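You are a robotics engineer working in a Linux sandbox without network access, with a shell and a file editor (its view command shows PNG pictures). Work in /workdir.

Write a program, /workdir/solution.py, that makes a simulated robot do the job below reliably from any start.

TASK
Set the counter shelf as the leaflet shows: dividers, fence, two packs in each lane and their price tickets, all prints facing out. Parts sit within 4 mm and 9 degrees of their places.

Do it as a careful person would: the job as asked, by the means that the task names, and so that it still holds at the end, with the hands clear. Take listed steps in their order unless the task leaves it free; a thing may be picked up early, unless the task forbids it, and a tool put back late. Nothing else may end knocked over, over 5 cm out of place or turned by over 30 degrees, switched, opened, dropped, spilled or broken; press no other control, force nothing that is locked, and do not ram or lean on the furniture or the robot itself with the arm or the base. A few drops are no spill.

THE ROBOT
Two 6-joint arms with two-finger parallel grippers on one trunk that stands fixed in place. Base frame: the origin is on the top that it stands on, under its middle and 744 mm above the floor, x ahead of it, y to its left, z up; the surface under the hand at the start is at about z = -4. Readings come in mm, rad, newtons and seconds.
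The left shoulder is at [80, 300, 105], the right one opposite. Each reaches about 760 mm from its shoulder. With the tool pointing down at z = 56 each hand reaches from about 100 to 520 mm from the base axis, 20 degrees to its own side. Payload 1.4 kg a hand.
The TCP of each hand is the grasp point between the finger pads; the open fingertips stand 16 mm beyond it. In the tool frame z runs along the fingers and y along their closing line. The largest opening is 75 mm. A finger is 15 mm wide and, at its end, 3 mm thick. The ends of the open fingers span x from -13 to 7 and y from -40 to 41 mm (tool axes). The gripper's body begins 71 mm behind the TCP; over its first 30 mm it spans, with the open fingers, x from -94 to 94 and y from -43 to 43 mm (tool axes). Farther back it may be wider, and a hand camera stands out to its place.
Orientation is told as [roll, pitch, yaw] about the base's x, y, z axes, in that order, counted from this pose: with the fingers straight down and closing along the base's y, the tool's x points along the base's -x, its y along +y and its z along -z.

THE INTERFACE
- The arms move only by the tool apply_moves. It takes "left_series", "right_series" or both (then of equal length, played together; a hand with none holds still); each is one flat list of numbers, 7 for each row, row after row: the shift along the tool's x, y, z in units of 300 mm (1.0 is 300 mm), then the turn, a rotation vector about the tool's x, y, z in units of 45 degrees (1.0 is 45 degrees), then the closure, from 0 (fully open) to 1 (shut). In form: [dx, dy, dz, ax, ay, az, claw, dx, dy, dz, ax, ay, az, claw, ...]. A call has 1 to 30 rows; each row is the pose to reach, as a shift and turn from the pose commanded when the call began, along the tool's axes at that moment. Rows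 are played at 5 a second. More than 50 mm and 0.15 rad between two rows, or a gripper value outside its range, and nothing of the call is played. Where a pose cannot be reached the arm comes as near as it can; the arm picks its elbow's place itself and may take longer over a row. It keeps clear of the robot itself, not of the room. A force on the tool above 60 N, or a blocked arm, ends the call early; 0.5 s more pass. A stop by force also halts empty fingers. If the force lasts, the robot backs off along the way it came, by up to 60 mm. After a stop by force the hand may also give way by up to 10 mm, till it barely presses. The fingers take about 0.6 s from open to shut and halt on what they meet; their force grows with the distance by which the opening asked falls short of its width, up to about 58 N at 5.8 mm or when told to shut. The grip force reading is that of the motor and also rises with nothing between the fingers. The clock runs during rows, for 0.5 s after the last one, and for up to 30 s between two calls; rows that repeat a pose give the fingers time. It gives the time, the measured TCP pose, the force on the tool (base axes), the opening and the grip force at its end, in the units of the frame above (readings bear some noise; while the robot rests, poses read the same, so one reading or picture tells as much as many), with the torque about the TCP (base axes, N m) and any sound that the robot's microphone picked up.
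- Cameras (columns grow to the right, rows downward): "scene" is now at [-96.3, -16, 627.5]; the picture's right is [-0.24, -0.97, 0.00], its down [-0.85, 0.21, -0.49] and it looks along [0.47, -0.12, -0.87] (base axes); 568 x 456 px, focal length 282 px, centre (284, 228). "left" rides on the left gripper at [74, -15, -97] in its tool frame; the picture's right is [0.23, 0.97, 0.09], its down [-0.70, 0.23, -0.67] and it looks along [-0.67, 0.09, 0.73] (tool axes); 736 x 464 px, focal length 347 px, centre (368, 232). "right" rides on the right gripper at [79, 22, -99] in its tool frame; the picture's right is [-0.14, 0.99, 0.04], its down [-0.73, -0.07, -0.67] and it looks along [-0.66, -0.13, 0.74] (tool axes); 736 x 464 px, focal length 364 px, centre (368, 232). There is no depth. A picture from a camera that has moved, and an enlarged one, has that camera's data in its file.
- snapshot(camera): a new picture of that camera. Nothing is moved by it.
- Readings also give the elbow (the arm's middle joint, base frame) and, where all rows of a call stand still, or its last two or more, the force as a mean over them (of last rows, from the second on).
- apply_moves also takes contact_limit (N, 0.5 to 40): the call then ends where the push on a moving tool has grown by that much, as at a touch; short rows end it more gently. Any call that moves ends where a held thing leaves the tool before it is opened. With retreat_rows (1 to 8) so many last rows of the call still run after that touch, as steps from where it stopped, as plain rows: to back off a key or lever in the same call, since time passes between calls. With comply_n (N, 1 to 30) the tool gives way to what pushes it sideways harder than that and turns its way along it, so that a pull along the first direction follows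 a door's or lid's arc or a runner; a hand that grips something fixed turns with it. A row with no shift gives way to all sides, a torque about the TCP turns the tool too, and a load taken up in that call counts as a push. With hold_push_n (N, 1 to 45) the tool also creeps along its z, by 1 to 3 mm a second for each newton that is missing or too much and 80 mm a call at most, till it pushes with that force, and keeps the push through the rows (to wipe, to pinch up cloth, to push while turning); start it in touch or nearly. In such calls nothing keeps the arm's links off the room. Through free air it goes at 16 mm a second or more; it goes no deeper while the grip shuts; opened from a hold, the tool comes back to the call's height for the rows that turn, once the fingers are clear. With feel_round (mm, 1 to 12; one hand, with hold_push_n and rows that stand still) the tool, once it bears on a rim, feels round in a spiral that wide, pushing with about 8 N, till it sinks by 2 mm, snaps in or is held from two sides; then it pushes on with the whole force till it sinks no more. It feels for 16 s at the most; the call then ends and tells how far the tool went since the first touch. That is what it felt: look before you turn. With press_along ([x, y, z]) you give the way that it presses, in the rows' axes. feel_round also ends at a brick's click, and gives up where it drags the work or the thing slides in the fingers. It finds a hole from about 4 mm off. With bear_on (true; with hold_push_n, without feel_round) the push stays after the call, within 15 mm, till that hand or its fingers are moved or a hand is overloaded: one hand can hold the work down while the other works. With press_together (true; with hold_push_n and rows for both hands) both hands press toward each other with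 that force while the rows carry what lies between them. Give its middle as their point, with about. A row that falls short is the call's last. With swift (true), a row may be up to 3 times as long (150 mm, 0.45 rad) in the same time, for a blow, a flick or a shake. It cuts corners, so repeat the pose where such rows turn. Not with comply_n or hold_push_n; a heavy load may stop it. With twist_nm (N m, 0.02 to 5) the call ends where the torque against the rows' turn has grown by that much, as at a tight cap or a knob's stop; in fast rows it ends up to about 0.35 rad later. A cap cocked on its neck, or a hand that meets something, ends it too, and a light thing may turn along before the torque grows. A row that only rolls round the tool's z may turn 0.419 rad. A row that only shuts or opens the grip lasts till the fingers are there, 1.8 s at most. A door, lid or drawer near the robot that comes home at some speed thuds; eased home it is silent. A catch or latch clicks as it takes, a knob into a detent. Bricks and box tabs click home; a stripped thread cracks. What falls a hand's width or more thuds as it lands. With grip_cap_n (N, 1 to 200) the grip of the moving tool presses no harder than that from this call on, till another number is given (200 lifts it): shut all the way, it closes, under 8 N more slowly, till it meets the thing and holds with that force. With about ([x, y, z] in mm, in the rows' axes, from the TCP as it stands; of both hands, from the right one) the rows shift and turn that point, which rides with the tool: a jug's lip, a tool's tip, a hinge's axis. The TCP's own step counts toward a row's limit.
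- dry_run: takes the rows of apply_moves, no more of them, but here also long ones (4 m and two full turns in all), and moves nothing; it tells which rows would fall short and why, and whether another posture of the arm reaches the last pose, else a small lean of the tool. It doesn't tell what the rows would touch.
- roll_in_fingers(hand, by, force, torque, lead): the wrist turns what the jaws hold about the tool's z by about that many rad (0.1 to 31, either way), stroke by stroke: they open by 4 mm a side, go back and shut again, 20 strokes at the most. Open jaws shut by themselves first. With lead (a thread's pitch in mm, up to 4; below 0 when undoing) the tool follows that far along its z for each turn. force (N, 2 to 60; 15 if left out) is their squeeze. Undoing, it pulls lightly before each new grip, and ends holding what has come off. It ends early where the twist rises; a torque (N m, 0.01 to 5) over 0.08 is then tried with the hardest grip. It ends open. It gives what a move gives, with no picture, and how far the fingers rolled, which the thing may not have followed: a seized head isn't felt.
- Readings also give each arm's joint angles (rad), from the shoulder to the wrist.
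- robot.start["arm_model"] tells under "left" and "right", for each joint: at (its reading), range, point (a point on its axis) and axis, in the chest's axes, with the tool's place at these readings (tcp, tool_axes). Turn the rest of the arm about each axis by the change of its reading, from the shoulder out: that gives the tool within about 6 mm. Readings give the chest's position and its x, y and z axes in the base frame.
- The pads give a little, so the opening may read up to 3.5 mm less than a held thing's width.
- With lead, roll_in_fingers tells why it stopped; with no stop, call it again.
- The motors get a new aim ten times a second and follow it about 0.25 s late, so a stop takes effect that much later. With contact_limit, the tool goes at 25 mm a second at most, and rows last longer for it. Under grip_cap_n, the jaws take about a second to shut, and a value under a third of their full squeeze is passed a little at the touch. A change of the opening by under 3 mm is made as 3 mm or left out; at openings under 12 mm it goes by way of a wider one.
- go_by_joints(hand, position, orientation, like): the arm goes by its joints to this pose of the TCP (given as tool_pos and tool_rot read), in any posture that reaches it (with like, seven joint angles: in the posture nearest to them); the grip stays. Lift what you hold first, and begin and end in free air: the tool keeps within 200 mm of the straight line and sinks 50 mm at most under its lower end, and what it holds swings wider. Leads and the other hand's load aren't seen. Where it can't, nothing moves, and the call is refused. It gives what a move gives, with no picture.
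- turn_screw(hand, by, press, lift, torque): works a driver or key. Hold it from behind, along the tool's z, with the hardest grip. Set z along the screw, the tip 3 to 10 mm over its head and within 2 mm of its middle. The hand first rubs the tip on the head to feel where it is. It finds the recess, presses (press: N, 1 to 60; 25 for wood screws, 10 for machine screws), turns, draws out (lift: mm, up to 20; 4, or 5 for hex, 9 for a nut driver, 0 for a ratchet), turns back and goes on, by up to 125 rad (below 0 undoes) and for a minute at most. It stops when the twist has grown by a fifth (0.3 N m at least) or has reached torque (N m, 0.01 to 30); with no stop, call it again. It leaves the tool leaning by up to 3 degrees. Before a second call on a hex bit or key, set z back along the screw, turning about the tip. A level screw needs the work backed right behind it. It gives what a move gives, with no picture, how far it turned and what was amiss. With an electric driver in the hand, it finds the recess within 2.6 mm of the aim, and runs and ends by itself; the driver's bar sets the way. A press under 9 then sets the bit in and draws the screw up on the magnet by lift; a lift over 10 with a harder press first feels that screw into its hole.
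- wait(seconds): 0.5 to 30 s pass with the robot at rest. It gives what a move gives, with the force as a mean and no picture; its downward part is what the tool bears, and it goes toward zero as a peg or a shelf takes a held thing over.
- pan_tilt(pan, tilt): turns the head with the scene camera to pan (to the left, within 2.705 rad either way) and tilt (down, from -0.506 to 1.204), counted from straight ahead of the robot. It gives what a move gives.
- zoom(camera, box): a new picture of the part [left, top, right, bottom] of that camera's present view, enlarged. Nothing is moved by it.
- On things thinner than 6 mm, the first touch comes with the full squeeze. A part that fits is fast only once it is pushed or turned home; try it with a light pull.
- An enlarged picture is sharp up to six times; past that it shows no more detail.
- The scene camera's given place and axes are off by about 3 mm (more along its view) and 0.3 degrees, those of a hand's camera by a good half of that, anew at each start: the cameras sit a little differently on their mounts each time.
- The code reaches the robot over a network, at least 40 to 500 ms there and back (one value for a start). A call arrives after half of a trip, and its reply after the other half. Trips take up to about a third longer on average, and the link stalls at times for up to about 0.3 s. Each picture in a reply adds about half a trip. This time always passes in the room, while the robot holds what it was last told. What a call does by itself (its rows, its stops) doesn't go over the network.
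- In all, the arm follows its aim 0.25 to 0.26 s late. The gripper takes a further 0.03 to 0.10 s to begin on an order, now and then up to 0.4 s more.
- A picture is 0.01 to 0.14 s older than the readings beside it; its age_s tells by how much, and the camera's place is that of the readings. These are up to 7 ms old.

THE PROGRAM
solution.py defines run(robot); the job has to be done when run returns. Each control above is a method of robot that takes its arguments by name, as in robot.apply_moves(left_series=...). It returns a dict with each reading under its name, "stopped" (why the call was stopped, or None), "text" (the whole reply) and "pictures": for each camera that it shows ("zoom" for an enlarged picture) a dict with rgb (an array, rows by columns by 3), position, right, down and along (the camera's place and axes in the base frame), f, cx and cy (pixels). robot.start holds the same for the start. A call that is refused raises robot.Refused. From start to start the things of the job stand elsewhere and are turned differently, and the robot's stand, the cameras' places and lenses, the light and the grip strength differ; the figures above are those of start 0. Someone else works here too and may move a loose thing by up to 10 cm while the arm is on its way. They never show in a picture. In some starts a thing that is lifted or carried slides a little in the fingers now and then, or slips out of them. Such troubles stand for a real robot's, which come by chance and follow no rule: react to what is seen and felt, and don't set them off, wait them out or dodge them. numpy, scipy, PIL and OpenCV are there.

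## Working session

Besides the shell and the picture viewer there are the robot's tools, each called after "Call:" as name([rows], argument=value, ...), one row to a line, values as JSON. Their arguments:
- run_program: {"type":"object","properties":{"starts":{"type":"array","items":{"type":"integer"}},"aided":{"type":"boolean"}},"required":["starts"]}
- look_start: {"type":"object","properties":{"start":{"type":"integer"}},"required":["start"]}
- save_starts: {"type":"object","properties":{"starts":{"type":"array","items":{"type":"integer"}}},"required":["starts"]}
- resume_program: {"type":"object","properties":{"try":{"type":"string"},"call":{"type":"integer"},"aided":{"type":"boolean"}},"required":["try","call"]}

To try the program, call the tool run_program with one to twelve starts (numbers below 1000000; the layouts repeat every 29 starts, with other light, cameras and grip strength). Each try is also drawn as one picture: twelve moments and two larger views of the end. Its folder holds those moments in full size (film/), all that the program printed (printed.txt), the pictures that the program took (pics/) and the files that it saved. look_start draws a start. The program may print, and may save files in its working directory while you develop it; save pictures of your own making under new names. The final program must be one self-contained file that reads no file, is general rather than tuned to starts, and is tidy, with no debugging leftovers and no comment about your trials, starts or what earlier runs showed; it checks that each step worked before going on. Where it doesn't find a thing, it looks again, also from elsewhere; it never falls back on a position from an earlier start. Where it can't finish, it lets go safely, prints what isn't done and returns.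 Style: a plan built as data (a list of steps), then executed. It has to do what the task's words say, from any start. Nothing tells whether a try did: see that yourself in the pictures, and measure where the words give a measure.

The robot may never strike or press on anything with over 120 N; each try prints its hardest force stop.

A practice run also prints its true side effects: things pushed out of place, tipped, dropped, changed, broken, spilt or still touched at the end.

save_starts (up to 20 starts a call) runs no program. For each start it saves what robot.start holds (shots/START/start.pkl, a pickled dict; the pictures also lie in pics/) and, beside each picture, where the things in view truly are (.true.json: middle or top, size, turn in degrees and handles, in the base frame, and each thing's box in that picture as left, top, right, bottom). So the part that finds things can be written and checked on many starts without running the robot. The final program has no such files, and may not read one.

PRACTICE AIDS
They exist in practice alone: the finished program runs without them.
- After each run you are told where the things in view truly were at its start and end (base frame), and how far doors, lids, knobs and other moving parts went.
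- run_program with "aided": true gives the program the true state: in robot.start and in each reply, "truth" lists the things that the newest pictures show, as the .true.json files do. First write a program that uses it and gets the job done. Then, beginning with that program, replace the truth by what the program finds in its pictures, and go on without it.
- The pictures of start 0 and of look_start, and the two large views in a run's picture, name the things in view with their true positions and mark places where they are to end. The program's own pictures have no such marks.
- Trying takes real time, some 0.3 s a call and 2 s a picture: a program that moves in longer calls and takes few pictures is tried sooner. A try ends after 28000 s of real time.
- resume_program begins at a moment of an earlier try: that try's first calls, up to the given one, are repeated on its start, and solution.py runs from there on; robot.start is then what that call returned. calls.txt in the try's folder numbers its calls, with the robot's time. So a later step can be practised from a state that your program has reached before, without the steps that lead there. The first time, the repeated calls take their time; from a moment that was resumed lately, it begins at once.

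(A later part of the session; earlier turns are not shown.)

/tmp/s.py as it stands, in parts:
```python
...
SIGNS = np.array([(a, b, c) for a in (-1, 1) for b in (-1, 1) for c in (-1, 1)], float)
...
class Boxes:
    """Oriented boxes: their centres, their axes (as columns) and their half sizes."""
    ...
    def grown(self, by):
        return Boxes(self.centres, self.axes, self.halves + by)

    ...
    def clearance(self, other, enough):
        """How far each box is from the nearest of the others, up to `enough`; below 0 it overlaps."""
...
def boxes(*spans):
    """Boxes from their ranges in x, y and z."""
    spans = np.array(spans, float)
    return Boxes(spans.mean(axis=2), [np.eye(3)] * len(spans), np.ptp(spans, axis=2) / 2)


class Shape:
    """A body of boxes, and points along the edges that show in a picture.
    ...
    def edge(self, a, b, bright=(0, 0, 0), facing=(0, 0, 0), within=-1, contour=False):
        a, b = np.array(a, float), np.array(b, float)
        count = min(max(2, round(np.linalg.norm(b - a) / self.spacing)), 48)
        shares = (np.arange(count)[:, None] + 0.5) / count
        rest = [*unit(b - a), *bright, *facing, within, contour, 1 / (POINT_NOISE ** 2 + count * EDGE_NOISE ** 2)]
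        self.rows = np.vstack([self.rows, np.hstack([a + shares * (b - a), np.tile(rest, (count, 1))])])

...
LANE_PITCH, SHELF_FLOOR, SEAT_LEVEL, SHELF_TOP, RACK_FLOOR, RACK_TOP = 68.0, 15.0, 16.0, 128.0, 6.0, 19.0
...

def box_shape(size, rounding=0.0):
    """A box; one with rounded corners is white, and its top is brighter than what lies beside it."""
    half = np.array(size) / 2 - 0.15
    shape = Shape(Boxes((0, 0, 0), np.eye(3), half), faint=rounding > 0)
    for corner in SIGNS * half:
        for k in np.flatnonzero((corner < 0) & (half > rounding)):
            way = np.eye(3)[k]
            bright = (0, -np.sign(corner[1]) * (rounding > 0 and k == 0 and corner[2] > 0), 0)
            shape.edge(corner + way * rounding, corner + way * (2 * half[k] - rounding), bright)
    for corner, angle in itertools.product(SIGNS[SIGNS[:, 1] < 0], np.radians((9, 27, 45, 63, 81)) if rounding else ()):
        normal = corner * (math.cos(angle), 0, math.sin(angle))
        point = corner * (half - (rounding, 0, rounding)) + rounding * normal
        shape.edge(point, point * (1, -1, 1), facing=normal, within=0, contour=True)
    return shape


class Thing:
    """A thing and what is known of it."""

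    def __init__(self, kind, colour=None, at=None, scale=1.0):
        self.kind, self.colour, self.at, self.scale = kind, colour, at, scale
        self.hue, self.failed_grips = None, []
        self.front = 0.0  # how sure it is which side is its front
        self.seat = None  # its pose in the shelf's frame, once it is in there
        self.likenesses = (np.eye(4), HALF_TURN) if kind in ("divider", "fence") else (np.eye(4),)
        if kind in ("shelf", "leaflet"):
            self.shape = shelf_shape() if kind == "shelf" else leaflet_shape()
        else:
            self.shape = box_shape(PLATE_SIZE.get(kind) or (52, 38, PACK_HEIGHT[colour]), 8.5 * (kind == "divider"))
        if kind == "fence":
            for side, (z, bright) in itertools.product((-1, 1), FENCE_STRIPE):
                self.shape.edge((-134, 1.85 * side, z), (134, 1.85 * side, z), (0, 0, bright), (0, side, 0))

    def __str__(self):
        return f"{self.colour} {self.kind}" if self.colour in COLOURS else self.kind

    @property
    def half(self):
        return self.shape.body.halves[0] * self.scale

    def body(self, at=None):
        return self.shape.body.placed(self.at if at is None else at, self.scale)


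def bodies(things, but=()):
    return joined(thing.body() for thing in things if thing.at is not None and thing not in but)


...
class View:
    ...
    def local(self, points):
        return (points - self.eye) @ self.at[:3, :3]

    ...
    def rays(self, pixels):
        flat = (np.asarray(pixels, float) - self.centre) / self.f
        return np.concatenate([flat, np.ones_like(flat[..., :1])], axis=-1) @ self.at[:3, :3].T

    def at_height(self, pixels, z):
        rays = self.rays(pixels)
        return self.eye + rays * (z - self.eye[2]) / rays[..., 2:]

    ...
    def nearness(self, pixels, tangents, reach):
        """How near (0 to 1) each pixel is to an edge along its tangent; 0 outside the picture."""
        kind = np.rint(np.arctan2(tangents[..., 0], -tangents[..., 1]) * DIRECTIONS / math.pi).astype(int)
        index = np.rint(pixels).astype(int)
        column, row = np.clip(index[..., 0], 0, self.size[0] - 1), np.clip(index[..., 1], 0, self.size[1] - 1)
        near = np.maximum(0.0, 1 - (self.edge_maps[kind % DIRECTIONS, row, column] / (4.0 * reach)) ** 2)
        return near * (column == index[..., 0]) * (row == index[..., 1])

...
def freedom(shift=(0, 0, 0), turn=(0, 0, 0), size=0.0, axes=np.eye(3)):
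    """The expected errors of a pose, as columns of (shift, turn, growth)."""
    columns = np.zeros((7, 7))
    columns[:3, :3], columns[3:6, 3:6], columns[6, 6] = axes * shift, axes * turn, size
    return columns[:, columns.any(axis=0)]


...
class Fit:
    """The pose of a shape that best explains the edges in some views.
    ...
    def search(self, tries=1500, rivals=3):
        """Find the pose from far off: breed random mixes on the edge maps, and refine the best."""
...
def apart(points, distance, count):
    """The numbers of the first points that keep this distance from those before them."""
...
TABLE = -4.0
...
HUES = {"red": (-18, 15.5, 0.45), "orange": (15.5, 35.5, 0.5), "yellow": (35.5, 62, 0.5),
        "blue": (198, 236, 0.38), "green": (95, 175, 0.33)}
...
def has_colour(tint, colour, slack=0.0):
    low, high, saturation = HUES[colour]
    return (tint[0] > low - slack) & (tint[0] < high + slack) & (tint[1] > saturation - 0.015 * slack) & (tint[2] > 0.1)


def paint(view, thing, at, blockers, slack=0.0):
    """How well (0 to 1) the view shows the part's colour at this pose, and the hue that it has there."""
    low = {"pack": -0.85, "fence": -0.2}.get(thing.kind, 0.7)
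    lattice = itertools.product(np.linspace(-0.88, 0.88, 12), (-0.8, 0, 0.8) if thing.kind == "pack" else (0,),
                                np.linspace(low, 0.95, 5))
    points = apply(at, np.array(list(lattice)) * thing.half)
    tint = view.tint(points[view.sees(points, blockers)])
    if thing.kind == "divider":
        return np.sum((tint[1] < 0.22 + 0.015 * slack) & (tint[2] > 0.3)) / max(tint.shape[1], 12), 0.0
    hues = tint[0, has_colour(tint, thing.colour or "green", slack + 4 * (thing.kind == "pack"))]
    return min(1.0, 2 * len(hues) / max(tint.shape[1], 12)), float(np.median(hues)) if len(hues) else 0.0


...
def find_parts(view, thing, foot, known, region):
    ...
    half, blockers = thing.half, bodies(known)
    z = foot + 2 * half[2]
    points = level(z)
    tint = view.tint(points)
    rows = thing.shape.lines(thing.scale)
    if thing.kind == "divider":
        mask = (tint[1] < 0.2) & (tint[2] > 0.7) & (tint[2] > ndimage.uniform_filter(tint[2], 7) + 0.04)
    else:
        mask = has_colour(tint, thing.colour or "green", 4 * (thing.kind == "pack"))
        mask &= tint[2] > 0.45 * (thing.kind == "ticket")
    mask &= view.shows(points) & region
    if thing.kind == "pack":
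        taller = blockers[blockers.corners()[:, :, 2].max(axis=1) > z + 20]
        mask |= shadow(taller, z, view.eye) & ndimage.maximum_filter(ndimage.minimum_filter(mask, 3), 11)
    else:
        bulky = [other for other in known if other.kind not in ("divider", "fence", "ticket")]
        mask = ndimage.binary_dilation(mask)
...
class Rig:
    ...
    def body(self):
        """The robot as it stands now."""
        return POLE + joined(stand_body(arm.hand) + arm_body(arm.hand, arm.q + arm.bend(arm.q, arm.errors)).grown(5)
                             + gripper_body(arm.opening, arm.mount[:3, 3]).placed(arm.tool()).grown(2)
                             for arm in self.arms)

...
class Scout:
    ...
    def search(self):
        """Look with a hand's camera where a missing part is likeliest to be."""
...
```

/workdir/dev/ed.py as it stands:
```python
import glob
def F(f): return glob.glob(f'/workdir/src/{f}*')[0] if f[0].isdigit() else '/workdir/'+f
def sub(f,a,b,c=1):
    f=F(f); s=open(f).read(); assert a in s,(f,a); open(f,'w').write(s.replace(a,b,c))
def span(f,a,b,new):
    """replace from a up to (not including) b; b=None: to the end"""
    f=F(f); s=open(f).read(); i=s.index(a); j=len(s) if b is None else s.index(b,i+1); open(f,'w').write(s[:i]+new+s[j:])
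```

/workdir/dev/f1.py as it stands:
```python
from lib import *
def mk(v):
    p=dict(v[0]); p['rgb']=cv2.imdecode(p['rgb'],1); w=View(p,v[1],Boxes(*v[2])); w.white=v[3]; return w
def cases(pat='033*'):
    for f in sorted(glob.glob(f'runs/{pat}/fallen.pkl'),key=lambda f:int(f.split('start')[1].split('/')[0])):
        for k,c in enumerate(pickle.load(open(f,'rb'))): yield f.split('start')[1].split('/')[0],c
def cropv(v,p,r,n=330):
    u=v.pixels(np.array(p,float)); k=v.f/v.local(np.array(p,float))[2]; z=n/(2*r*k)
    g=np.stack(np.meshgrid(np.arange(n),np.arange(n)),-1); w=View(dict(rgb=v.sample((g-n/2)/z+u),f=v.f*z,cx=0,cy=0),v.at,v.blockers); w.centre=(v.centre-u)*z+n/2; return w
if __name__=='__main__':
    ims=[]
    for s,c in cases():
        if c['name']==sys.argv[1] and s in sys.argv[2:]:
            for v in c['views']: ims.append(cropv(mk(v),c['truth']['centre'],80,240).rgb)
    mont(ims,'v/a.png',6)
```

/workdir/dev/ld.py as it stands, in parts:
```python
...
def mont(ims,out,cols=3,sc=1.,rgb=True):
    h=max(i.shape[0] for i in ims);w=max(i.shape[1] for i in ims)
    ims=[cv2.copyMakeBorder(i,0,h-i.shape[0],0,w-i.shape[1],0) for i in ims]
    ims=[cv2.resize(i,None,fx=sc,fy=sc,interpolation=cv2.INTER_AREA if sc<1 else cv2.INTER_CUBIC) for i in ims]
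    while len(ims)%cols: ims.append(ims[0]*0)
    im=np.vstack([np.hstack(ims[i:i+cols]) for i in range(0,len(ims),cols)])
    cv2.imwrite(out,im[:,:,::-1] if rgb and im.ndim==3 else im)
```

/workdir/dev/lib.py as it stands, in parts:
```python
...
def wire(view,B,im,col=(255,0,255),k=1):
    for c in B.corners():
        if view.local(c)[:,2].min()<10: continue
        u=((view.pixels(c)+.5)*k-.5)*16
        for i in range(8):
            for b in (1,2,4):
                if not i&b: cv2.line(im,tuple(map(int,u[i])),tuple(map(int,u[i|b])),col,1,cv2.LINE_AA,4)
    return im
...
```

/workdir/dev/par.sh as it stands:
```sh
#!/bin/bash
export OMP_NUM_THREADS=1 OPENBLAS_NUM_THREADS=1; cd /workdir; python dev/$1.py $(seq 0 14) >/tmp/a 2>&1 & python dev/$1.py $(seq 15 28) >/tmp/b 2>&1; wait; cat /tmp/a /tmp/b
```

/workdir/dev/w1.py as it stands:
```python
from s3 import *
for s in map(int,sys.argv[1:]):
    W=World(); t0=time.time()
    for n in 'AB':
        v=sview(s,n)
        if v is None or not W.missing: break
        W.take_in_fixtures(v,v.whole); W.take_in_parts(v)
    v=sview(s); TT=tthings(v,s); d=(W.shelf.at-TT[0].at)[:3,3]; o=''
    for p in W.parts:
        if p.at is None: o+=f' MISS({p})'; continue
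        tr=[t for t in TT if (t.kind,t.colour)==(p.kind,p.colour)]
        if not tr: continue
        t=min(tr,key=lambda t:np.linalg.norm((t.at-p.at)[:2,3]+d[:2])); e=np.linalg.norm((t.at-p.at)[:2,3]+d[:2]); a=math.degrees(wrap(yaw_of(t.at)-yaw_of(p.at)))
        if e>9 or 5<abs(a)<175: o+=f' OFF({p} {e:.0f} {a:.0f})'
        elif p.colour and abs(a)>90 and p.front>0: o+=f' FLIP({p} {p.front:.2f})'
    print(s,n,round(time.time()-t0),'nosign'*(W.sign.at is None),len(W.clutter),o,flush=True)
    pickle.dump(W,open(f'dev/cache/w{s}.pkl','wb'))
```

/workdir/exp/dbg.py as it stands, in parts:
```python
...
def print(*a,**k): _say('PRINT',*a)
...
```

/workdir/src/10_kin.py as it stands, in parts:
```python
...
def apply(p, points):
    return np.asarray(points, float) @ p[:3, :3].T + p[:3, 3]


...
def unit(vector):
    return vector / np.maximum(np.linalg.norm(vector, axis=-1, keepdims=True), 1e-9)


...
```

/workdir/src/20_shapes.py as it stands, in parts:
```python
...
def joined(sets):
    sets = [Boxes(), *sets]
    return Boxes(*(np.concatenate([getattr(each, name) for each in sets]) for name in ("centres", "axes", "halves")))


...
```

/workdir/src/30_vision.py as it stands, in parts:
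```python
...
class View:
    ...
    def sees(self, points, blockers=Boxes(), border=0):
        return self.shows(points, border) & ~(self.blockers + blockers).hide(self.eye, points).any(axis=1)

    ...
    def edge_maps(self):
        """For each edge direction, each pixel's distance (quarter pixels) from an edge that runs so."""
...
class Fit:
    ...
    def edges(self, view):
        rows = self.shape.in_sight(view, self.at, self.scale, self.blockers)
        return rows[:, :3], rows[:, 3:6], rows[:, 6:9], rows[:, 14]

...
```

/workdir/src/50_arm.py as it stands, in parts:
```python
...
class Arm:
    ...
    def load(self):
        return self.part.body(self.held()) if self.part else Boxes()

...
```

View /workdir/v/a.png

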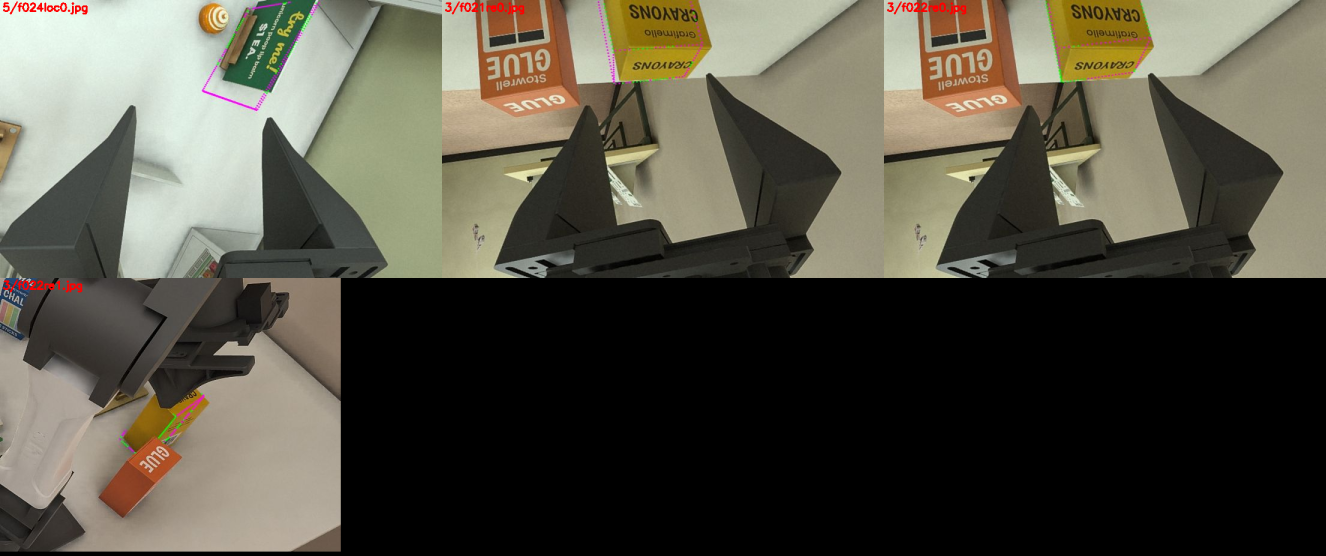

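```bash
cd /workdir; cat > /tmp/ed2.py <<'E'
from ed import *
span('22','def box_shape(','class Thing:','''def box_shape(size, rounding=0.0):
    """A box; one whose upper corners are rounded is white, and its top is brighter than what lies beside it."""
    half = np.array(size) / 2 - 0.15
    shape = Shape(Boxes((0, 0, 0), np.eye(3), half), faint=rounding > 0)
    for corner in SIGNS * half:
        for k in np.flatnonzero((corner < 0) & (half > rounding * (corner[2] > 0))):
            way, end = np.eye(3)[k], corner * (1 - 2 * np.eye(3)[k])
            bright = (0, -np.sign(corner[1]) * (rounding > 0 and k == 0 and corner[2] > 0), 0)
            shape.edge(corner + way * rounding * (corner[2] > 0), end - way * rounding * (end[2] > 0), bright)
    for corner in SIGNS[1::2] if rounding else ():
        normals = corner * [(math.cos(angle), 0, math.sin(angle)) for angle in np.radians((9, 27, 45, 63, 81))]
        arc = corner * (half - (rounding, 0, rounding)) + rounding * normals
        for a, b in zip(arc, arc[1:]):
            shape.edge(a, b, facing=(0, corner[1], 0), within=0)
        for point, normal in zip(arc, normals) if corner[1] < 0 else ():
            shape.edge(point, point * (1, -1, 1), facing=normal, within=0, contour=True)
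    return shape


''')
E
PYTHONPATH=dev python /tmp/ed2.py
cat > src/42_fallen.py <<'E'


# ---------------------------------------------------------------------------
# Finding a part that may lie anyhow
# ---------------------------------------------------------------------------

# How far a part may end from where it fell, and at which heights over the table it is likely to rest.
BOUNCE, RESTING_HEIGHTS = 230.0, (0, 0, 0, RACK_FLOOR, SHELF_FLOOR, RACK_TOP)


def silhouette(view, body):
    """The pixels of a view that these boxes cover."""
    mask = np.zeros(view.size[::-1], np.uint8)
    for corners in body.corners():
        if view.local(corners)[:, 2].min() > 5:
            cv2.fillConvexPoly(mask, cv2.convexHull(np.rint(view.pixels(corners)).astype(np.int32)), 1)
    return mask > 0


class Traces:
    """Where one view has a part's colour that the known things don't explain, and where they would hide the part."""

    def __init__(self, view, part, known):
        self.view, self.half = view, part.half
        lines = part.shape.lines(part.scale)
        self.lines = lines[np.random.default_rng(0).permutation(len(lines))[:64]]
        tint = view.tint(view.eye + 100 * view.rays(np.indices(view.size).T))
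        alike = [thing for thing in known if thing.paint == part.paint and thing.kind != "shelf"]
        self.coloured = ndimage.binary_opening(has_colour(tint, part.paint, 4)) & ~silhouette(view, bodies(alike).grown(2))
        self.coloured &= ~silhouette(view, view.blockers)
        standing = bodies(known)
        standing = standing[standing.corners()[..., 2].max(axis=1) > TABLE + 32]
        self.maps = np.pad([ndimage.maximum_filter(self.coloured, 7), ~silhouette(view, standing + view.blockers)],
                           ((0, 0), (1, 1), (1, 1)))

    def merits(self, poses, reach, count):
        """How well the part's edges, at each of these poses, run along edges of its colour."""
        view, lines, turns = self.view, self.lines[:count], poses[:, :3, :3].transpose(0, 2, 1)
        points = poses[:, None, :3, 3] + lines[:, :3] @ turns
        pixels = view.pixels(points)
        column, row = np.rint(pixels + 1).clip(0, view.size + 1).astype(int).transpose(2, 0, 1)
        coloured, open_to_view = self.maps[:, row, column]
        near = view.nearness(pixels, view.pixels(points + lines[:, 3:] @ turns) - pixels, reach)
        eye = (turns @ (view.eye - poses[:, :3, 3])[..., None])[..., 0] / self.half
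        facing = (eye[:, None] * np.trunc(1.01 * lines[:, :3] / self.half) > 1).any(axis=2)
        return np.average(np.maximum(coloured * (0.2 + 0.8 * near), 0.4 * ~open_to_view), axis=1, weights=facing + 1e-6)


def scatter(random, part, traces, spot, count):
    """Random poses in which the part rests near a spot, with a point of it on its colour in these traces."""
    pixels = np.argwhere(traces.coloured)[:, ::-1]
    reach = BOUNCE + part.half.max()
    pixels = pixels[np.linalg.norm(traces.view.at_height(pixels, TABLE + 20)[:, :2] - spot[:2], axis=1) < reach]
    if not len(pixels):
        return np.zeros((0, 4, 4))
    sides = np.array([(0, 0), (1, 0), (0, 1)][:2 + (part.kind == "pack")]) * math.pi / 2
    leans = random.choice(sides, count) + random.normal(size=(count, 2)) * random.choice((0, 0, 0.5), (count, 1))
    leans[:, 1] *= min(1.0, 50 / part.half[0]) ** 2
    turns = Rotation.from_euler("xyz", np.column_stack([leans, random.uniform(0, 2 * math.pi, count)])).as_matrix()
    heights = TABLE + random.choice(RESTING_HEIGHTS, count) + np.abs(turns[:, 2]) @ part.half
    inside = (turns @ random.uniform(-part.half, part.half, (count, 3))[..., None])[..., 0]
    poses = np.tile(np.eye(4), (count, 1, 1))
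    poses[:, :3, :3] = turns
    poses[:, :3, 3] = traces.view.at_height(random.choice(pixels, count), (heights + inside[:, 2])[:, None]) - inside
    return poses


def find_anyhow(views, part, known, spot):
    """The merit and pose of the best fit of a part near a spot: random poses are bred, and the best are refined."""
    random, blockers = np.random.default_rng(len(views)), bodies(known)
    all_traces = [Traces(view, part, known) for view in views]
    solid = blockers + boxes([(-2000, 2000), (-2000, 2000), (-500, TABLE)])

    def fittest(poses, reach, count, kept):
        merits = sum(traces.merits(poses, reach, count) for traces in all_traces) if len(poses) else np.zeros(0)
        return poses[np.argsort(-merits)[:kept]]

    poses = np.vstack([fittest(scatter(random, part, traces, spot, 10000), 12, 24, 300)
                       for traces in all_traces for _ in range(1 if part.paint != "white" else 12)])
    for reach in np.geomspace(12, 3, 14):
        poses = fittest(poses, reach, 64, 1500)
        poses = poses[part.body(poses).clearance(solid, 1) > -reach]
        if not len(poses):
            return 0.0, None
        spreads = (poses[:, :3, :3] * part.half) @ poses[:, :3, :3].transpose(0, 2, 1)
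        parents = poses[apart(np.hstack([poses[:, :3, 3], spreads.reshape(-1, 9)]), 3 + reach, 40)]
        brood = np.repeat(parents, 80, axis=0)
        steps = random.normal(size=(len(brood), 6)) * random.uniform(0.1, 0.5, (len(brood), 1)) * reach
        levers = np.sqrt(part.half @ part.half - part.half ** 2)
        brood[:, :3, 3] += steps[:, :3]
        brood[:, :3, :3] = brood[:, :3, :3] @ Rotation.from_rotvec(1.5 * steps[:, 3:] / levers).as_matrix()
        poses = np.vstack([parents, brood])
    finds = []
    for at in parents[:6]:
        fit = Fit(views, part.shape, at, part.scale, tumbling(part, at, 2.5), blockers=blockers).search(500, 2)
        share = max(paint(view, part, fit.at, blockers, 6)[0] for view in views)
        finds.append((fit.support * share * min(1.0, 0.55 + 0.5 * fit.seen / len(part.shape.lines(1))), fit.at))
    return max(finds, key=lambda find: find[0])


def tumbling(part, at, spread):
    """The freedom of a part to shift and turn in all ways, so that its corners move by about `spread`."""
    return freedom((spread,) * 3, spread / np.sqrt(part.half @ part.half - part.half ** 2), axes=at[:3, :3])
E
cat > /tmp/ed3.py <<'E'
from ed import *
sub('22','''        self.hue, self.failed''','''        self.paint = colour or ("green" if kind in ("fence", "sign") else "white")
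        self.hue, self.failed''')
sub('40','''    low, high, saturation = HUES[colour]
''','''    if colour == "white":
        return (tint[1] < 0.22 + 0.015 * slack) & (tint[2] > 0.3)
    low, high, saturation = HUES[colour]
''')
sub('40','''        return np.sum((tint[1] < 0.22 + 0.015 * slack) & (tint[2] > 0.3)) / max(tint.shape[1], 12), 0.0
    hues = tint[0, has_colour(tint, thing.colour or "green", slack''','''        return np.sum(has_colour(tint, thing.paint, slack)) / max(tint.shape[1], 12), 0.0
    hues = tint[0, has_colour(tint, thing.paint, slack''')
sub('40','has_colour(tint, thing.colour or "green", 4','has_colour(tint, thing.paint, 4')
E
PYTHONPATH=dev python /tmp/ed3.py
cat > dev/f2.py <<'E'
from f1 import *
def build(c):
    T=[]
    for k,col,at,sc,hue in c['things']: t=Thing(k,col,at,sc); t.hue=hue; T.append(t)
    return T[3+c['index']],[t for t in T if t.at is not None],[mk(v) for v in c['views']]
if __name__=='__main__':
    part_no,parts=map(int,sys.argv[1].split('/')); res={}
    for n,(s,c) in enumerate(cases()):
        if n%parts!=part_no or (sys.argv[2:] and not any(a==str(n) or a in c['name'] for a in sys.argv[2:])): continue
        p,known,views=build(c); t0=time.time()
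        m,at=find_anyhow(views,p,known,c['at'][:3,3]); t=c['truth'] if s!='5' else None; res[n]=(m,at)
        tilt=at is not None and round(math.degrees(math.acos(abs(at[2,2]))))
        print(n,s,c['name'],f'{m:.2f}',tilt,t and at is not None and (min(t['tilt'],180-t['tilt']),round(float(np.linalg.norm((at[:3,3]-t['centre'])[:2])))),f'{time.time()-t0:.0f}s',end=' | ',flush=True)
        pickle.dump(res[n],open(f'dev/cache/fall{n}.pkl','wb'))
E
cat > dev/fpar.sh <<'E'
#!/bin/bash
export OMP_NUM_THREADS=1 OPENBLAS_NUM_THREADS=1; cd /workdir; s=$1; shift; python dev/$s.py 0/2 "$@" >/tmp/a 2>&1 & python dev/$s.py 1/2 "$@" >/tmp/b 2>&1; wait; cat /tmp/a /tmp/b | tr '|' '\n' | sort -n | tr '\n' '|'
E
chmod +x dev/fpar.sh; dev/fpar.sh f2
```

```text
 |0 1 divider 0.78 1 (1, 5) 8s | 1 1 fence 0.78 89 (90, 6) 2s | 2 1 red pack 0.83 90 (90, 7) 2s | 3 1 blue ticket 0.83 2 (0, 5) 3s | 4 1 yellow pack 0.83 90 (90, 8) 3s | 5 1 orange ticket 0.43 83 None 2s | 6 2 divider 0.70 90 (90, 2) 10s | 7 2 red ticket 0.82 88 (90, 2) 3s | 8 2 blue pack 0.81 1 (0, 2) 2s | 9 2 yellow ticket 0.87 0 (0, 2) 2s | 10 3 divider 0.43 18 (0, 122) 8s | 11 3 fence 0.62 49 (47, 5) 2s | 12 3 orange pack 0.80 0 (0, 11) 2s | 13 5 divider 0.62 2 None 8s | 14 5 fence 0.90 1 None 2s | 15 5 orange pack 0.78 1 None 3s | 16 5 blue ticket 0.82 85 None 2s | 17 5 yellow pack 0.86 0 None 2s | 18 5 red ticket 0.70 90 None 2s | 19 6 divider 0.68 1 (0, 12) 7s | 20 6 fence 0.87 0 (0, 7) 2s | 21 6 red pack 0.63 90 (90, 6) 2s | 22 6 blue pack 0.76 0 (0, 12) 2s | 23 8 divider 0.69 3 (90, 223) 8s | 24 8 fence 0.89 0 (0, 1) 2s | 25 8 yellow pack 0.86 1 (0, 4) 2s | 26 8 orange ticket 0.90 89 None 2s | 27 8 blue ticket 0.87 89 (90, 2) 2s | 28 9 divider 0.73 90 (90, 8) 8s | 29 9 fence 0.79 4 (3, 7) 2s | 30 9 red pack 0.76 1 (0, 7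) 2s | 31 9 yellow ticket 0.86 89 (90, 5) 2s | 32 9 blue pack 0.64 0 (0, 8) 2s | 33 9 orange ticket 0.59 79 None 2s | 34 10 divider 0.77 1 (0, 4) 8s | 35 10 fence 0.82 0 (0, 6) 2s | 36 10 red pack 0.78 90 (90, 4) 2s | 37 10 orange pack 0.75 90 (90, 6) 2s | 38 12 divider 0.60 90 (90, 7) 7s | 39 12 fence 0.00 33 (78, 255) 2s | 40 12 yellow pack 0.71 89 (89, 7) 2s | 41 12 red ticket 0.83 81 (81, 6) 2s | 42 12 blue pack 0.86 1 (0, 6) 2s | 43 12 orange ticket 0.84 6 None 3s | 44 13 divider 0.59 81 (90, 2) 7s | 45 13 fence 0.76 6 (0, 3) 2s | 46 13 orange pack 0.78 0 (0, 2) 2s | 47 13 red ticket 0.60 81 (75, 6) 2s | 48 13 blue pack 0.74 90 (90, 1) 2s | 49 15 divider 0.87 9 (10, 7) 7s | 50 15 fence 0.92 90 (90, 6) 2s | 51 15 yellow pack 0.83 1 (0, 6) 2s | 52 15 blue ticket 0.90 90 (90, 6) 2s | 53 15 orange ticket 0.69 89 None 2s | 54 16 divider 0.42 4 (0, 182) 7s | 55 16 fence 0.57 54 (56, 6) 2s | 56 16 red pack 0.77 0 (0, 4) 2s | 57 16 yellow ticket 0.82 89 (90, 8) 2s | 58 16 orange pack 0.69 90 (90, 11) 2s | 59 16 blue ticket 0.79 89 (90, 5) 2s |
```

```bash
cd /workdir; cat > dev/f3.py <<'E'
from f2 import *
ims=[]
for n,(s,c) in enumerate(cases()):
    for a in sys.argv[1:]:
      if a.rstrip('t')==str(n):
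        p,known,views=build(c); m,at=pickle.load(open(f'dev/cache/fall{n}.pkl','rb'))
        for v in views:
            w=cropv(v,c['truth']['centre'] if a[-1]=='t' else at[:3,3],p.half.max()*1.2+25,220); ims.append(wire(w,p.body(at),w.rgb.copy()))
mont(ims,'v/a.png',6)
E
python dev/f3.py 5 10t 23 33 39t 44 47 54t
```

```text
(no output)
```

View /workdir/v/a.png

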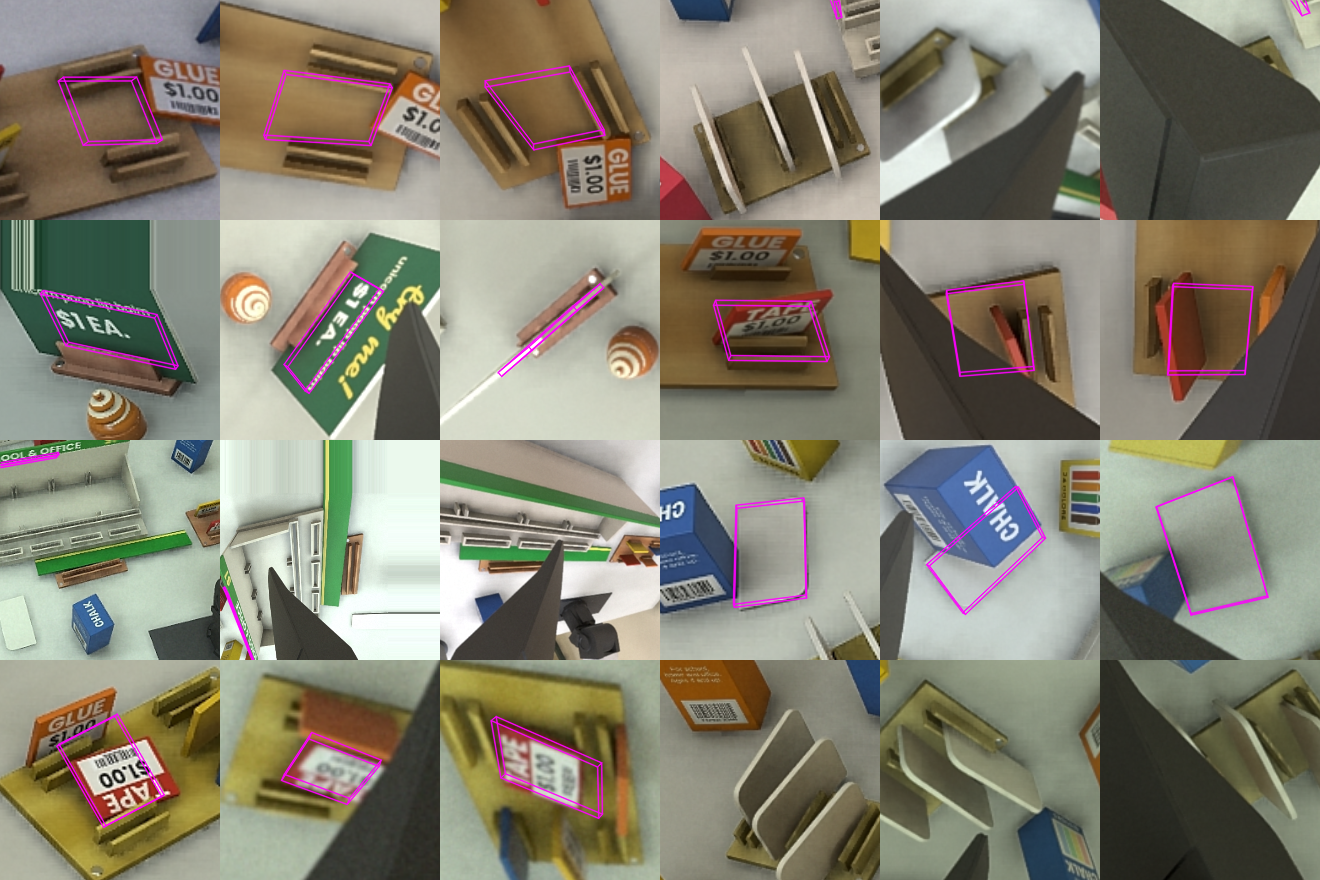

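```bash
cd /workdir; cat > dev/f4.py <<'E'
from f2 import *
for n,(s,c) in enumerate(cases()):
    if c['name'] not in('orange ticket','yellow ticket','red ticket') or n in(5,33,47): continue
    p,known,views=build(c); m,at=pickle.load(open(f'dev/cache/fall{n}.pkl','rb')); o=[];w=[]
    for v in views:
        P=apply(at,np.random.default_rng(0).uniform(-.93,.93,(400,3))*p.half); t=v.tint(P[v.sees(P,bodies(known))]); t=t[:,has_colour(t,p.paint,4)]
        if t.shape[1]>30: o.append('%d/%.2f/%.2f'%(np.median(t[0]),np.percentile(t[1],70),np.median(t[2])))
    v=views[0]; R=[k for k in known if k.kind=='ticket']
    if R:
        P=np.vstack([k.at[:3,3]*(1,1,0)+np.random.default_rng(0).normal(size=(300,3))*(15,15,0) for k in R]); t=v.tint(P[v.sees(P,bodies(known))]); t=t[:,t[1]>.3]
        if t.shape[1]: w='%d/%.2f/%.2f'%(np.median(t[0]),np.percentile(t[1],70),np.percentile(t[2],80))
    print(n,c['name'],round(p.hue),*o,'wood',w)
E
python dev/f4.py; sed -i "s/'nosign'\*(W.sign.at is None)/W.sign.at is not None and W.sign.at[:2,3].round().tolist()/" dev/w1.py; dev/par.sh w1 | tr '\n' '|'; python - <<'E'
import json,glob,pickle
for s in range(29):
    o=None
    for f in glob.glob(f'/workdir/shots/{s}/pics/*.true.json'):
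        t=json.load(open(f)); t=t['things'] if isinstance(t,dict) else t
        for x in t:
            if x['name']=='tester sign': o=x.get('centre') or x.get('middle')
    print(s,o and o[:2],end=' ')
E
```

```text
7 red ticket -9 -9/0.76/0.85 -1/0.67/0.84 0/0.69/0.86 wood 41/0.42/0.78
9 yellow ticket 40 39/0.66/0.67 44/0.69/1.01 wood 43/0.45/0.85
18 red ticket -5 -8/0.60/0.98 wood []
26 orange ticket 30 29/0.84/0.96 27/0.70/1.21 31/0.84/1.04 wood 15/0.43/0.98
31 yellow ticket 46 46/0.79/1.28 46/0.56/1.33 48/0.75/1.25 wood 32/0.54/0.83
41 red ticket 2 0/0.70/0.88 1/0.60/0.83 wood 20/0.49/0.82
43 orange ticket 22 37/0.57/0.54 36/0.58/0.55 wood 21/0.49/0.82
53 orange ticket 26 wood 32/0.56/0.78
57 yellow ticket 48 48/0.99/1.13 45/0.74/1.23 46/0.88/1.12 wood 47/0.45/0.93
0 B 8 [427.0, 377.0] 35  MISS(yellow ticket) MISS(blue ticket)|1 B 10 [391.0, 500.0] 84 |2 B 10 [398.0, 398.0] 72 |3 B 10 [445.0, 183.0] 133 |4 B 8 [469.0, 597.0] 57 |5 B 10 [495.0, 607.0] 62  OFF(blue pack 14 -178)|6 B 10 [487.0, 450.0] 92 |7 B 13 [355.0, 419.0] 128  MISS(red pack)|8 B 10 [392.0, 668.0] 51 |9 B 11 [494.0, 507.0] 68 |10 B 9 [369.0, 441.0] 86 |11 B 10 [417.0, 245.0] 96 |12 B 10 [436.0, 368.0] 66 |13 B 9 [474.0, 217.0] 86 |14 B 11 [447.0, 36.0] 135 |15 B 11 [554.0, 437.0] 82 |16 B 11 [593.0, 511.0] 78 |17 B 11 [490.0, 171.0] 87 |18 B 9 [475.0, 631.0] 54 |19 B 12 [421.0, 301.0] 65  MISS(orange pack)|20 B 11 [434.0, 466.0] 56 |21 B 10 [436.0, 347.0] 95 |22 B 11 [483.0, 561.0] 73 |23 B 12 [496.0, 354.0] 77 |24 B 11 [547.0, 414.0] 114  OFF(blue pack 4 17)|25 B 9 [359.0, 379.0] 75  OFF(divider 17 -1)|26 B 9 [479.0, 446.0] 66 |27 B 10 [501.0, 592.0] 56 |28 B 9 [389.0, 471.0] 75 |0 [433.0, 383.0] 1 None 2 None 3 None 4 None 5 None 6 None 7 None 8 None 9 None 10 None 11 None 12 [451.0, 375.0] 13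 None 14 None 15 None 16 None 17 None 18 None 19 None 20 None 21 [441.0, 346.0] 22 None 23 None 24 None 25 None 26 None 27 None 28 None 
```

```bash
cd /workdir; cat > /tmp/ed4.py <<'E'
from ed import *
sub('22','''("green" if kind in ("fence", "sign") else "white")''','''("green" if kind in ("fence", "sign", "shelf") else "white")''')
span('42','class Traces:','def scatter(','''class Traces:
    """Where one view has a part's colour that the known things don't explain, and where they would hide the part."""

    def __init__(self, view, part, known):
        self.view, self.half = view, part.half
        self.lines = np.random.default_rng(0).permutation(part.shape.lines(part.scale))
        hue, saturation, _ = tint = view.tint(view.eye + 100 * view.rays(np.indices(view.size).T))
        colour = has_colour(tint, part.paint, 6) * 1.0
        if part.hue is not None and part.colour:
            colour *= np.clip(0.45 + 3 * (saturation - HUES[part.colour][2]), 0, 1)
            colour *= np.clip(2 - np.abs(hue - part.hue) / 9, 0, 1)
        standing = joined(thing.body()[1:2] if thing.kind == "shelf" else thing.body() for thing in known)
        alike = standing[np.array([thing.paint == part.paint for thing in known])]
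        self.colour = ndimage.grey_opening(colour, 2) * ~silhouette(view, alike.grown(2) + view.blockers)
        self.maps = np.pad([ndimage.maximum_filter(self.colour, 7), ~silhouette(view, standing + view.blockers)],
                           ((0, 0), (1, 1), (1, 1)))

    def at(self, pixels):
        """How much of the colour there is beside these pixels, and whether they are open to view."""
        column, row = np.moveaxis(np.rint(pixels + 1).clip(0, self.view.size + 1).astype(int), -1, 0)
        return self.maps[:, row, column]

    def merits(self, poses, reach, count):
        """How well the part's edges, at each of these poses, run along edges of its colour."""
        view, lines, turns = self.view, self.lines[:count], poses[:, :3, :3].transpose(0, 2, 1)
        points = poses[:, None, :3, 3] + lines[:, :3] @ turns
        pixels = view.pixels(points)
        colour, open_to_view = self.at(pixels)
        near = view.nearness(pixels, view.pixels(points + lines[:, 3:] @ turns) - pixels, reach)
        eye = (turns @ (view.eye - poses[:, :3, 3])[..., None])[..., 0] / self.half
        facing = (eye[:, None] * np.trunc(1.01 * lines[:, :3] / self.half) > 1).any(axis=2)
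        return np.average(np.maximum(colour * (0.2 + 0.8 * near), 0.35 * (1 - open_to_view)), 1, facing + 1e-6)


''')
sub('42','''    pixels = np.argwhere(traces.coloured)[:, ::-1]
''','''    pixels = np.argwhere(traces.colour ** 4 > random.random(traces.colour.shape))[:, ::-1]
''')
span('42','    finds = []\n','def tumbling(','''    finds = []
    for at in parents[:12]:
        fit = Fit(views, part.shape, at, part.scale, tumbling(part, at, 2.5), blockers=blockers).search(500, 2)
        colour = sum(traces.at(traces.view.pixels(fit.edges(traces.view)[0]))[0].sum() for traces in all_traces)
        in_sight = min(1.0, 0.55 + 0.5 * fit.seen / len(part.shape.lines(1)))
        finds.append((fit.support * min(1.0, 1.2 * colour / (fit.seen + 1)) * in_sight, fit.at))
    return max(finds, key=lambda find: find[0])


''')
E
PYTHONPATH=dev python /tmp/ed4.py; sed -i "s/c\['name'\],f'{m/c['name'].split()[-1][:4],f'{m/; s/,f'{time.time()-t0:.0f}s'//" dev/f2.py; dev/fpar.sh f2
```

```text
 |0 1 divi 0.78 1 (1, 5) | 1 1 fenc 0.78 89 (90, 6) | 2 1 pack 0.83 90 (90, 7) | 3 1 tick 0.77 1 (0, 5) | 4 1 pack 0.84 90 (90, 8) | 5 1 tick 0.73 87 None | 6 2 divi 0.70 89 (90, 2) | 7 2 tick 0.57 87 (90, 2) | 8 2 pack 0.80 0 (0, 2) | 9 2 tick 0.84 0 (0, 2) | 10 3 divi 0.56 34 (0, 107) | 11 3 fenc 0.59 48 (47, 5) | 12 3 pack 0.43 26 (0, 14) | 13 5 divi 0.62 2 None | 14 5 fenc 0.90 0 None | 15 5 pack 0.81 1 None | 16 5 tick 0.52 85 None | 17 5 pack 0.85 0 None | 18 5 tick 0.65 89 None | 19 6 divi 0.68 1 (0, 12) | 20 6 fenc 0.88 0 (0, 7) | 21 6 pack 0.62 90 (90, 6) | 22 6 pack 0.71 0 (0, 12) | 23 8 divi 0.71 1 (90, 248) | 24 8 fenc 0.89 0 (0, 1) | 25 8 pack 0.86 1 (0, 4) | 26 8 tick 0.90 89 None | 27 8 tick 0.87 90 (90, 2) | 28 9 divi 0.73 90 (90, 8) | 29 9 fenc 0.79 5 (3, 7) | 30 9 pack 0.75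 1 (0, 7) | 31 9 tick 0.84 89 (90, 6) | 32 9 pack 0.52 0 (0, 9) | 33 9 tick 0.89 1 None | 34 10 divi 0.78 1 (0, 4) | 35 10 fenc 0.83 0 (0, 6) | 36 10 pack 0.78 90 (90, 4) | 37 10 pack 0.71 89 (90, 6) | 38 12 divi 0.58 90 (90, 7) | 39 12 fenc 0.87 79 (78, 6) | 40 12 pack 0.71 89 (89, 7) | 41 12 tick 0.83 81 (81, 6) | 42 12 pack 0.83 1 (0, 6) | 43 12 tick 0.76 22 None | 44 13 divi 0.58 78 (90, 2) | 45 13 fenc 0.76 6 (0, 3) | 46 13 pack 0.74 0 (0, 2) | 47 13 tick 0.49 76 (75, 2) | 48 13 pack 0.74 89 (90, 2) | 49 15 divi 0.70 89 (10, 63) | 50 15 fenc 0.92 90 (90, 6) | 51 15 pack 0.83 1 (0, 6) | 52 15 tick 0.92 89 (90, 6) | 53 15 tick 0.72 40 None | 54 16 divi 0.59 82 (0, 110) | 55 16 fenc 0.57 53 (56, 6) | 56 16 pack 0.77 0 (0, 4) | 57 16 tick 0.82 90 (90, 8) | 58 16 pack 0.68 89 (90, 10) | 59 16 tick 0.79 89 (90, 5) |
```

```bash
cd /workdir; python dev/f3.py 10 12 23 43 49 53 54 7
```

```text
(no output)
```

View /workdir/v/a.png

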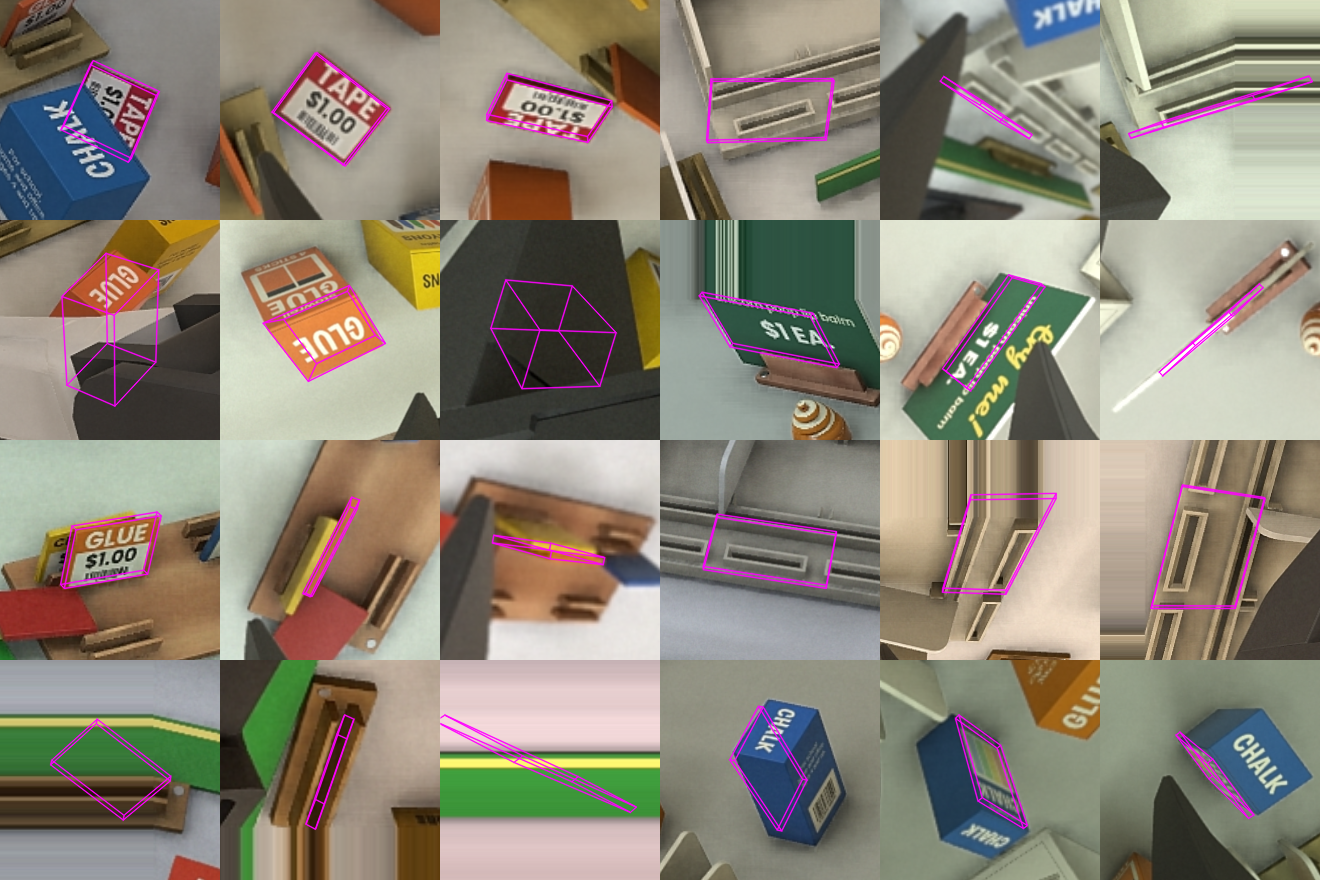

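```bash
cd /workdir; cat > /tmp/ed5.py <<'E'
from ed import *
span('42','class Traces:','def scatter(','''class Traces:
    """What one view shows that might be a part, beside the known things."""

    def __init__(self, view, part, known):
        self.view, self.part = view, part
        self.lines = np.random.default_rng(0).permutation(part.shape.lines(part.scale))
        self.face = np.array(list(itertools.product((-0.7, -0.25, 0.25, 0.7), (0,), (-0.55, 0, 0.55)))) * part.half
        hue, saturation, _ = tint = view.tint(view.eye + 100 * view.rays(np.indices(view.size).T))
        colour = has_colour(tint, part.paint, 6) * 1.0
        if part.colour and part.hue is not None and part.hue < 90:
            colour *= np.clip(0.45 + 3 * (saturation - HUES[part.colour][2]), 0, 1)
            colour *= np.clip(2.5 - np.abs(hue - part.hue) / 8, 0, 1)
        standing = joined(thing.body()[1:2] if thing.kind == "shelf" else thing.body() for thing in known)
        alike = standing[np.array([thing.paint == part.paint for thing in known])]
        self.colour = ndimage.grey_opening(colour, 2) * ~silhouette(view, alike.grown(2) + view.blockers)
        plain = (colour > 0) & (view.edge_maps.min(axis=0) > 10) | (part.paint != "white")
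        maps = [ndimage.maximum_filter(self.colour, 7), silhouette(view, standing + view.blockers), plain]
        self.maps = np.stack([np.pad(each, 1, constant_values=rim) for each, rim in zip(maps, (0, 1, 1))])

    def at(self, pixels):
        """How much of the part's colour is beside these pixels, whether things cover them, and whether they're plain."""
        column, row = np.moveaxis(np.rint(pixels + 1).clip(0, self.view.size + 1).astype(int), -1, 0)
        return self.maps[:, row, column]

    def merits(self, poses, reach, count):
        """How well the part's edges, at each of these poses, run along edges of its colour."""
        view, half, lines = self.view, self.part.half, self.lines[:count]
        middles, turns = poses[:, None, :3, 3], poses[:, :3, :3].transpose(0, 2, 1)
        points, eye = middles + lines[:, :3] @ turns, (view.eye - middles) @ poses[:, :3, :3]
        pixels = view.pixels(points)
        colour, covered, _ = self.at(pixels)
        near = view.nearness(pixels, view.pixels(points + lines[:, 3:] @ turns) - pixels, reach)
        plain = self.at(view.pixels(middles + self.face @ turns))[1:].max(axis=0).mean(axis=1, keepdims=True)
        plain[np.abs(unit(eye)[..., 1]) < 0.25] = 0.8
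        facing = (eye / half * np.trunc(1.01 * lines[:, :3] / half) > 1).any(axis=2)
        return np.average(np.maximum(plain * colour * (0.2 + 0.8 * near), 0.35 * covered), 1, facing + 1e-6)

    def looks(self, fit):
        """For the points of a fit's edges and of its face that are in sight, how well each looks like the part."""
        face = apply(fit.at, self.face)
        face = face[self.view.sees(face, fit.blockers) & (abs(unit(self.view.eye - face[0]) @ fit.at[:3, 1]) > 0.25)]
        colour, covered, _ = self.at(self.view.pixels(fit.edges(self.view)[0]))
        return np.maximum(colour, 0.7 * covered), self.at(self.view.pixels(face))[2]


''')
span('42','        colour = sum(traces','    return max(finds','''        edges, faces = zip(*(traces.looks(fit) for traces in all_traces))
        in_sight = 0.6 + sorted(map(len, edges))[-2] / len(all_traces[0].lines)
        shares = [in_sight, *(1.2 * np.mean(np.concatenate([[1], *each])) for each in (edges, faces))]
        finds.append((fit.support * np.minimum(shares, 1).prod(), fit.at))
''')
E
PYTHONPATH=dev python /tmp/ed5.py; dev/fpar.sh f2
```

```text
 |0 1 divi 0.78 1 (1, 5) | 1 1 fenc 0.77 89 (90, 6) | 2 1 pack 0.83 90 (90, 7) | 3 1 tick 0.83 1 (0, 5) | 4 1 pack 0.83 90 (90, 8) | 5 1 tick 0.73 86 None | 6 2 divi 0.70 89 (90, 2) | 7 2 tick 0.60 87 (90, 2) | 8 2 pack 0.80 0 (0, 2) | 9 2 tick 0.87 0 (0, 2) | 10 3 divi 0.50 20 (0, 126) | 11 3 fenc 0.55 49 (47, 5) | 12 3 pack 0.44 1 (0, 11) | 13 5 divi 0.43 2 None | 14 5 fenc 0.90 0 None | 15 5 pack 0.49 7 None | 16 5 tick 0.82 89 None | 17 5 pack 0.85 0 None | 18 5 tick 0.47 89 None | 19 6 divi 0.54 88 (0, 99) | 20 6 fenc 0.86 0 (0, 8) | 21 6 pack 0.63 89 (90, 6) | 22 6 pack 0.76 0 (0, 12) | 23 8 divi 0.54 2 (90, 248) | 24 8 fenc 0.89 0 (0, 1) | 25 8 pack 0.86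 1 (0, 4) | 26 8 tick 0.71 15 None | 27 8 tick 0.87 90 (90, 2) | 28 9 divi 0.73 89 (90, 8) | 29 9 fenc 0.82 4 (3, 7) | 30 9 pack 0.76 1 (0, 7) | 31 9 tick 0.86 90 (90, 5) | 32 9 pack 0.60 0 (0, 9) | 33 9 tick 0.78 2 None | 34 10 divi 0.19 6 (0, 96) | 35 10 fenc 0.82 1 (0, 6) | 36 10 pack 0.78 90 (90, 4) | 37 10 pack 0.73 90 (90, 6) | 38 12 divi 0.61 89 (90, 7) | 39 12 fenc 0.85 80 (78, 6) | 40 12 pack 0.71 89 (89, 7) | 41 12 tick 0.71 82 (81, 6) | 42 12 pack 0.86 0 (0, 6) | 43 12 tick 0.75 22 None | 44 13 divi 0.52 81 (90, 0) | 45 13 fenc 0.72 1 (0, 1) | 46 13 pack 0.75 0 (0, 2) | 47 13 tick 0.49 79 (75, 4) | 48 13 pack 0.74 89 (90, 2) | 49 15 divi 0.87 10 (10, 7) | 50 15 fenc 0.92 90 (90, 6) | 51 15 pack 0.82 1 (0, 6) | 52 15 tick 0.92 89 (90, 6) | 53 15 tick 0.66 89 None | 54 16 divi 0.64 89 (0, 112) | 55 16 fenc 0.84 56 (56, 6) | 56 16 pack 0.78 0 (0, 4) | 57 16 tick 0.82 90 (90, 8) | 58 16 pack 0.68 90 (90, 11) | 59 16 tick 0.79 90 (90, 5) |
```

```bash
cd /workdir; python dev/f3.py 19 54 26 34t 15 18 13 53
```

```text
(no output)
```

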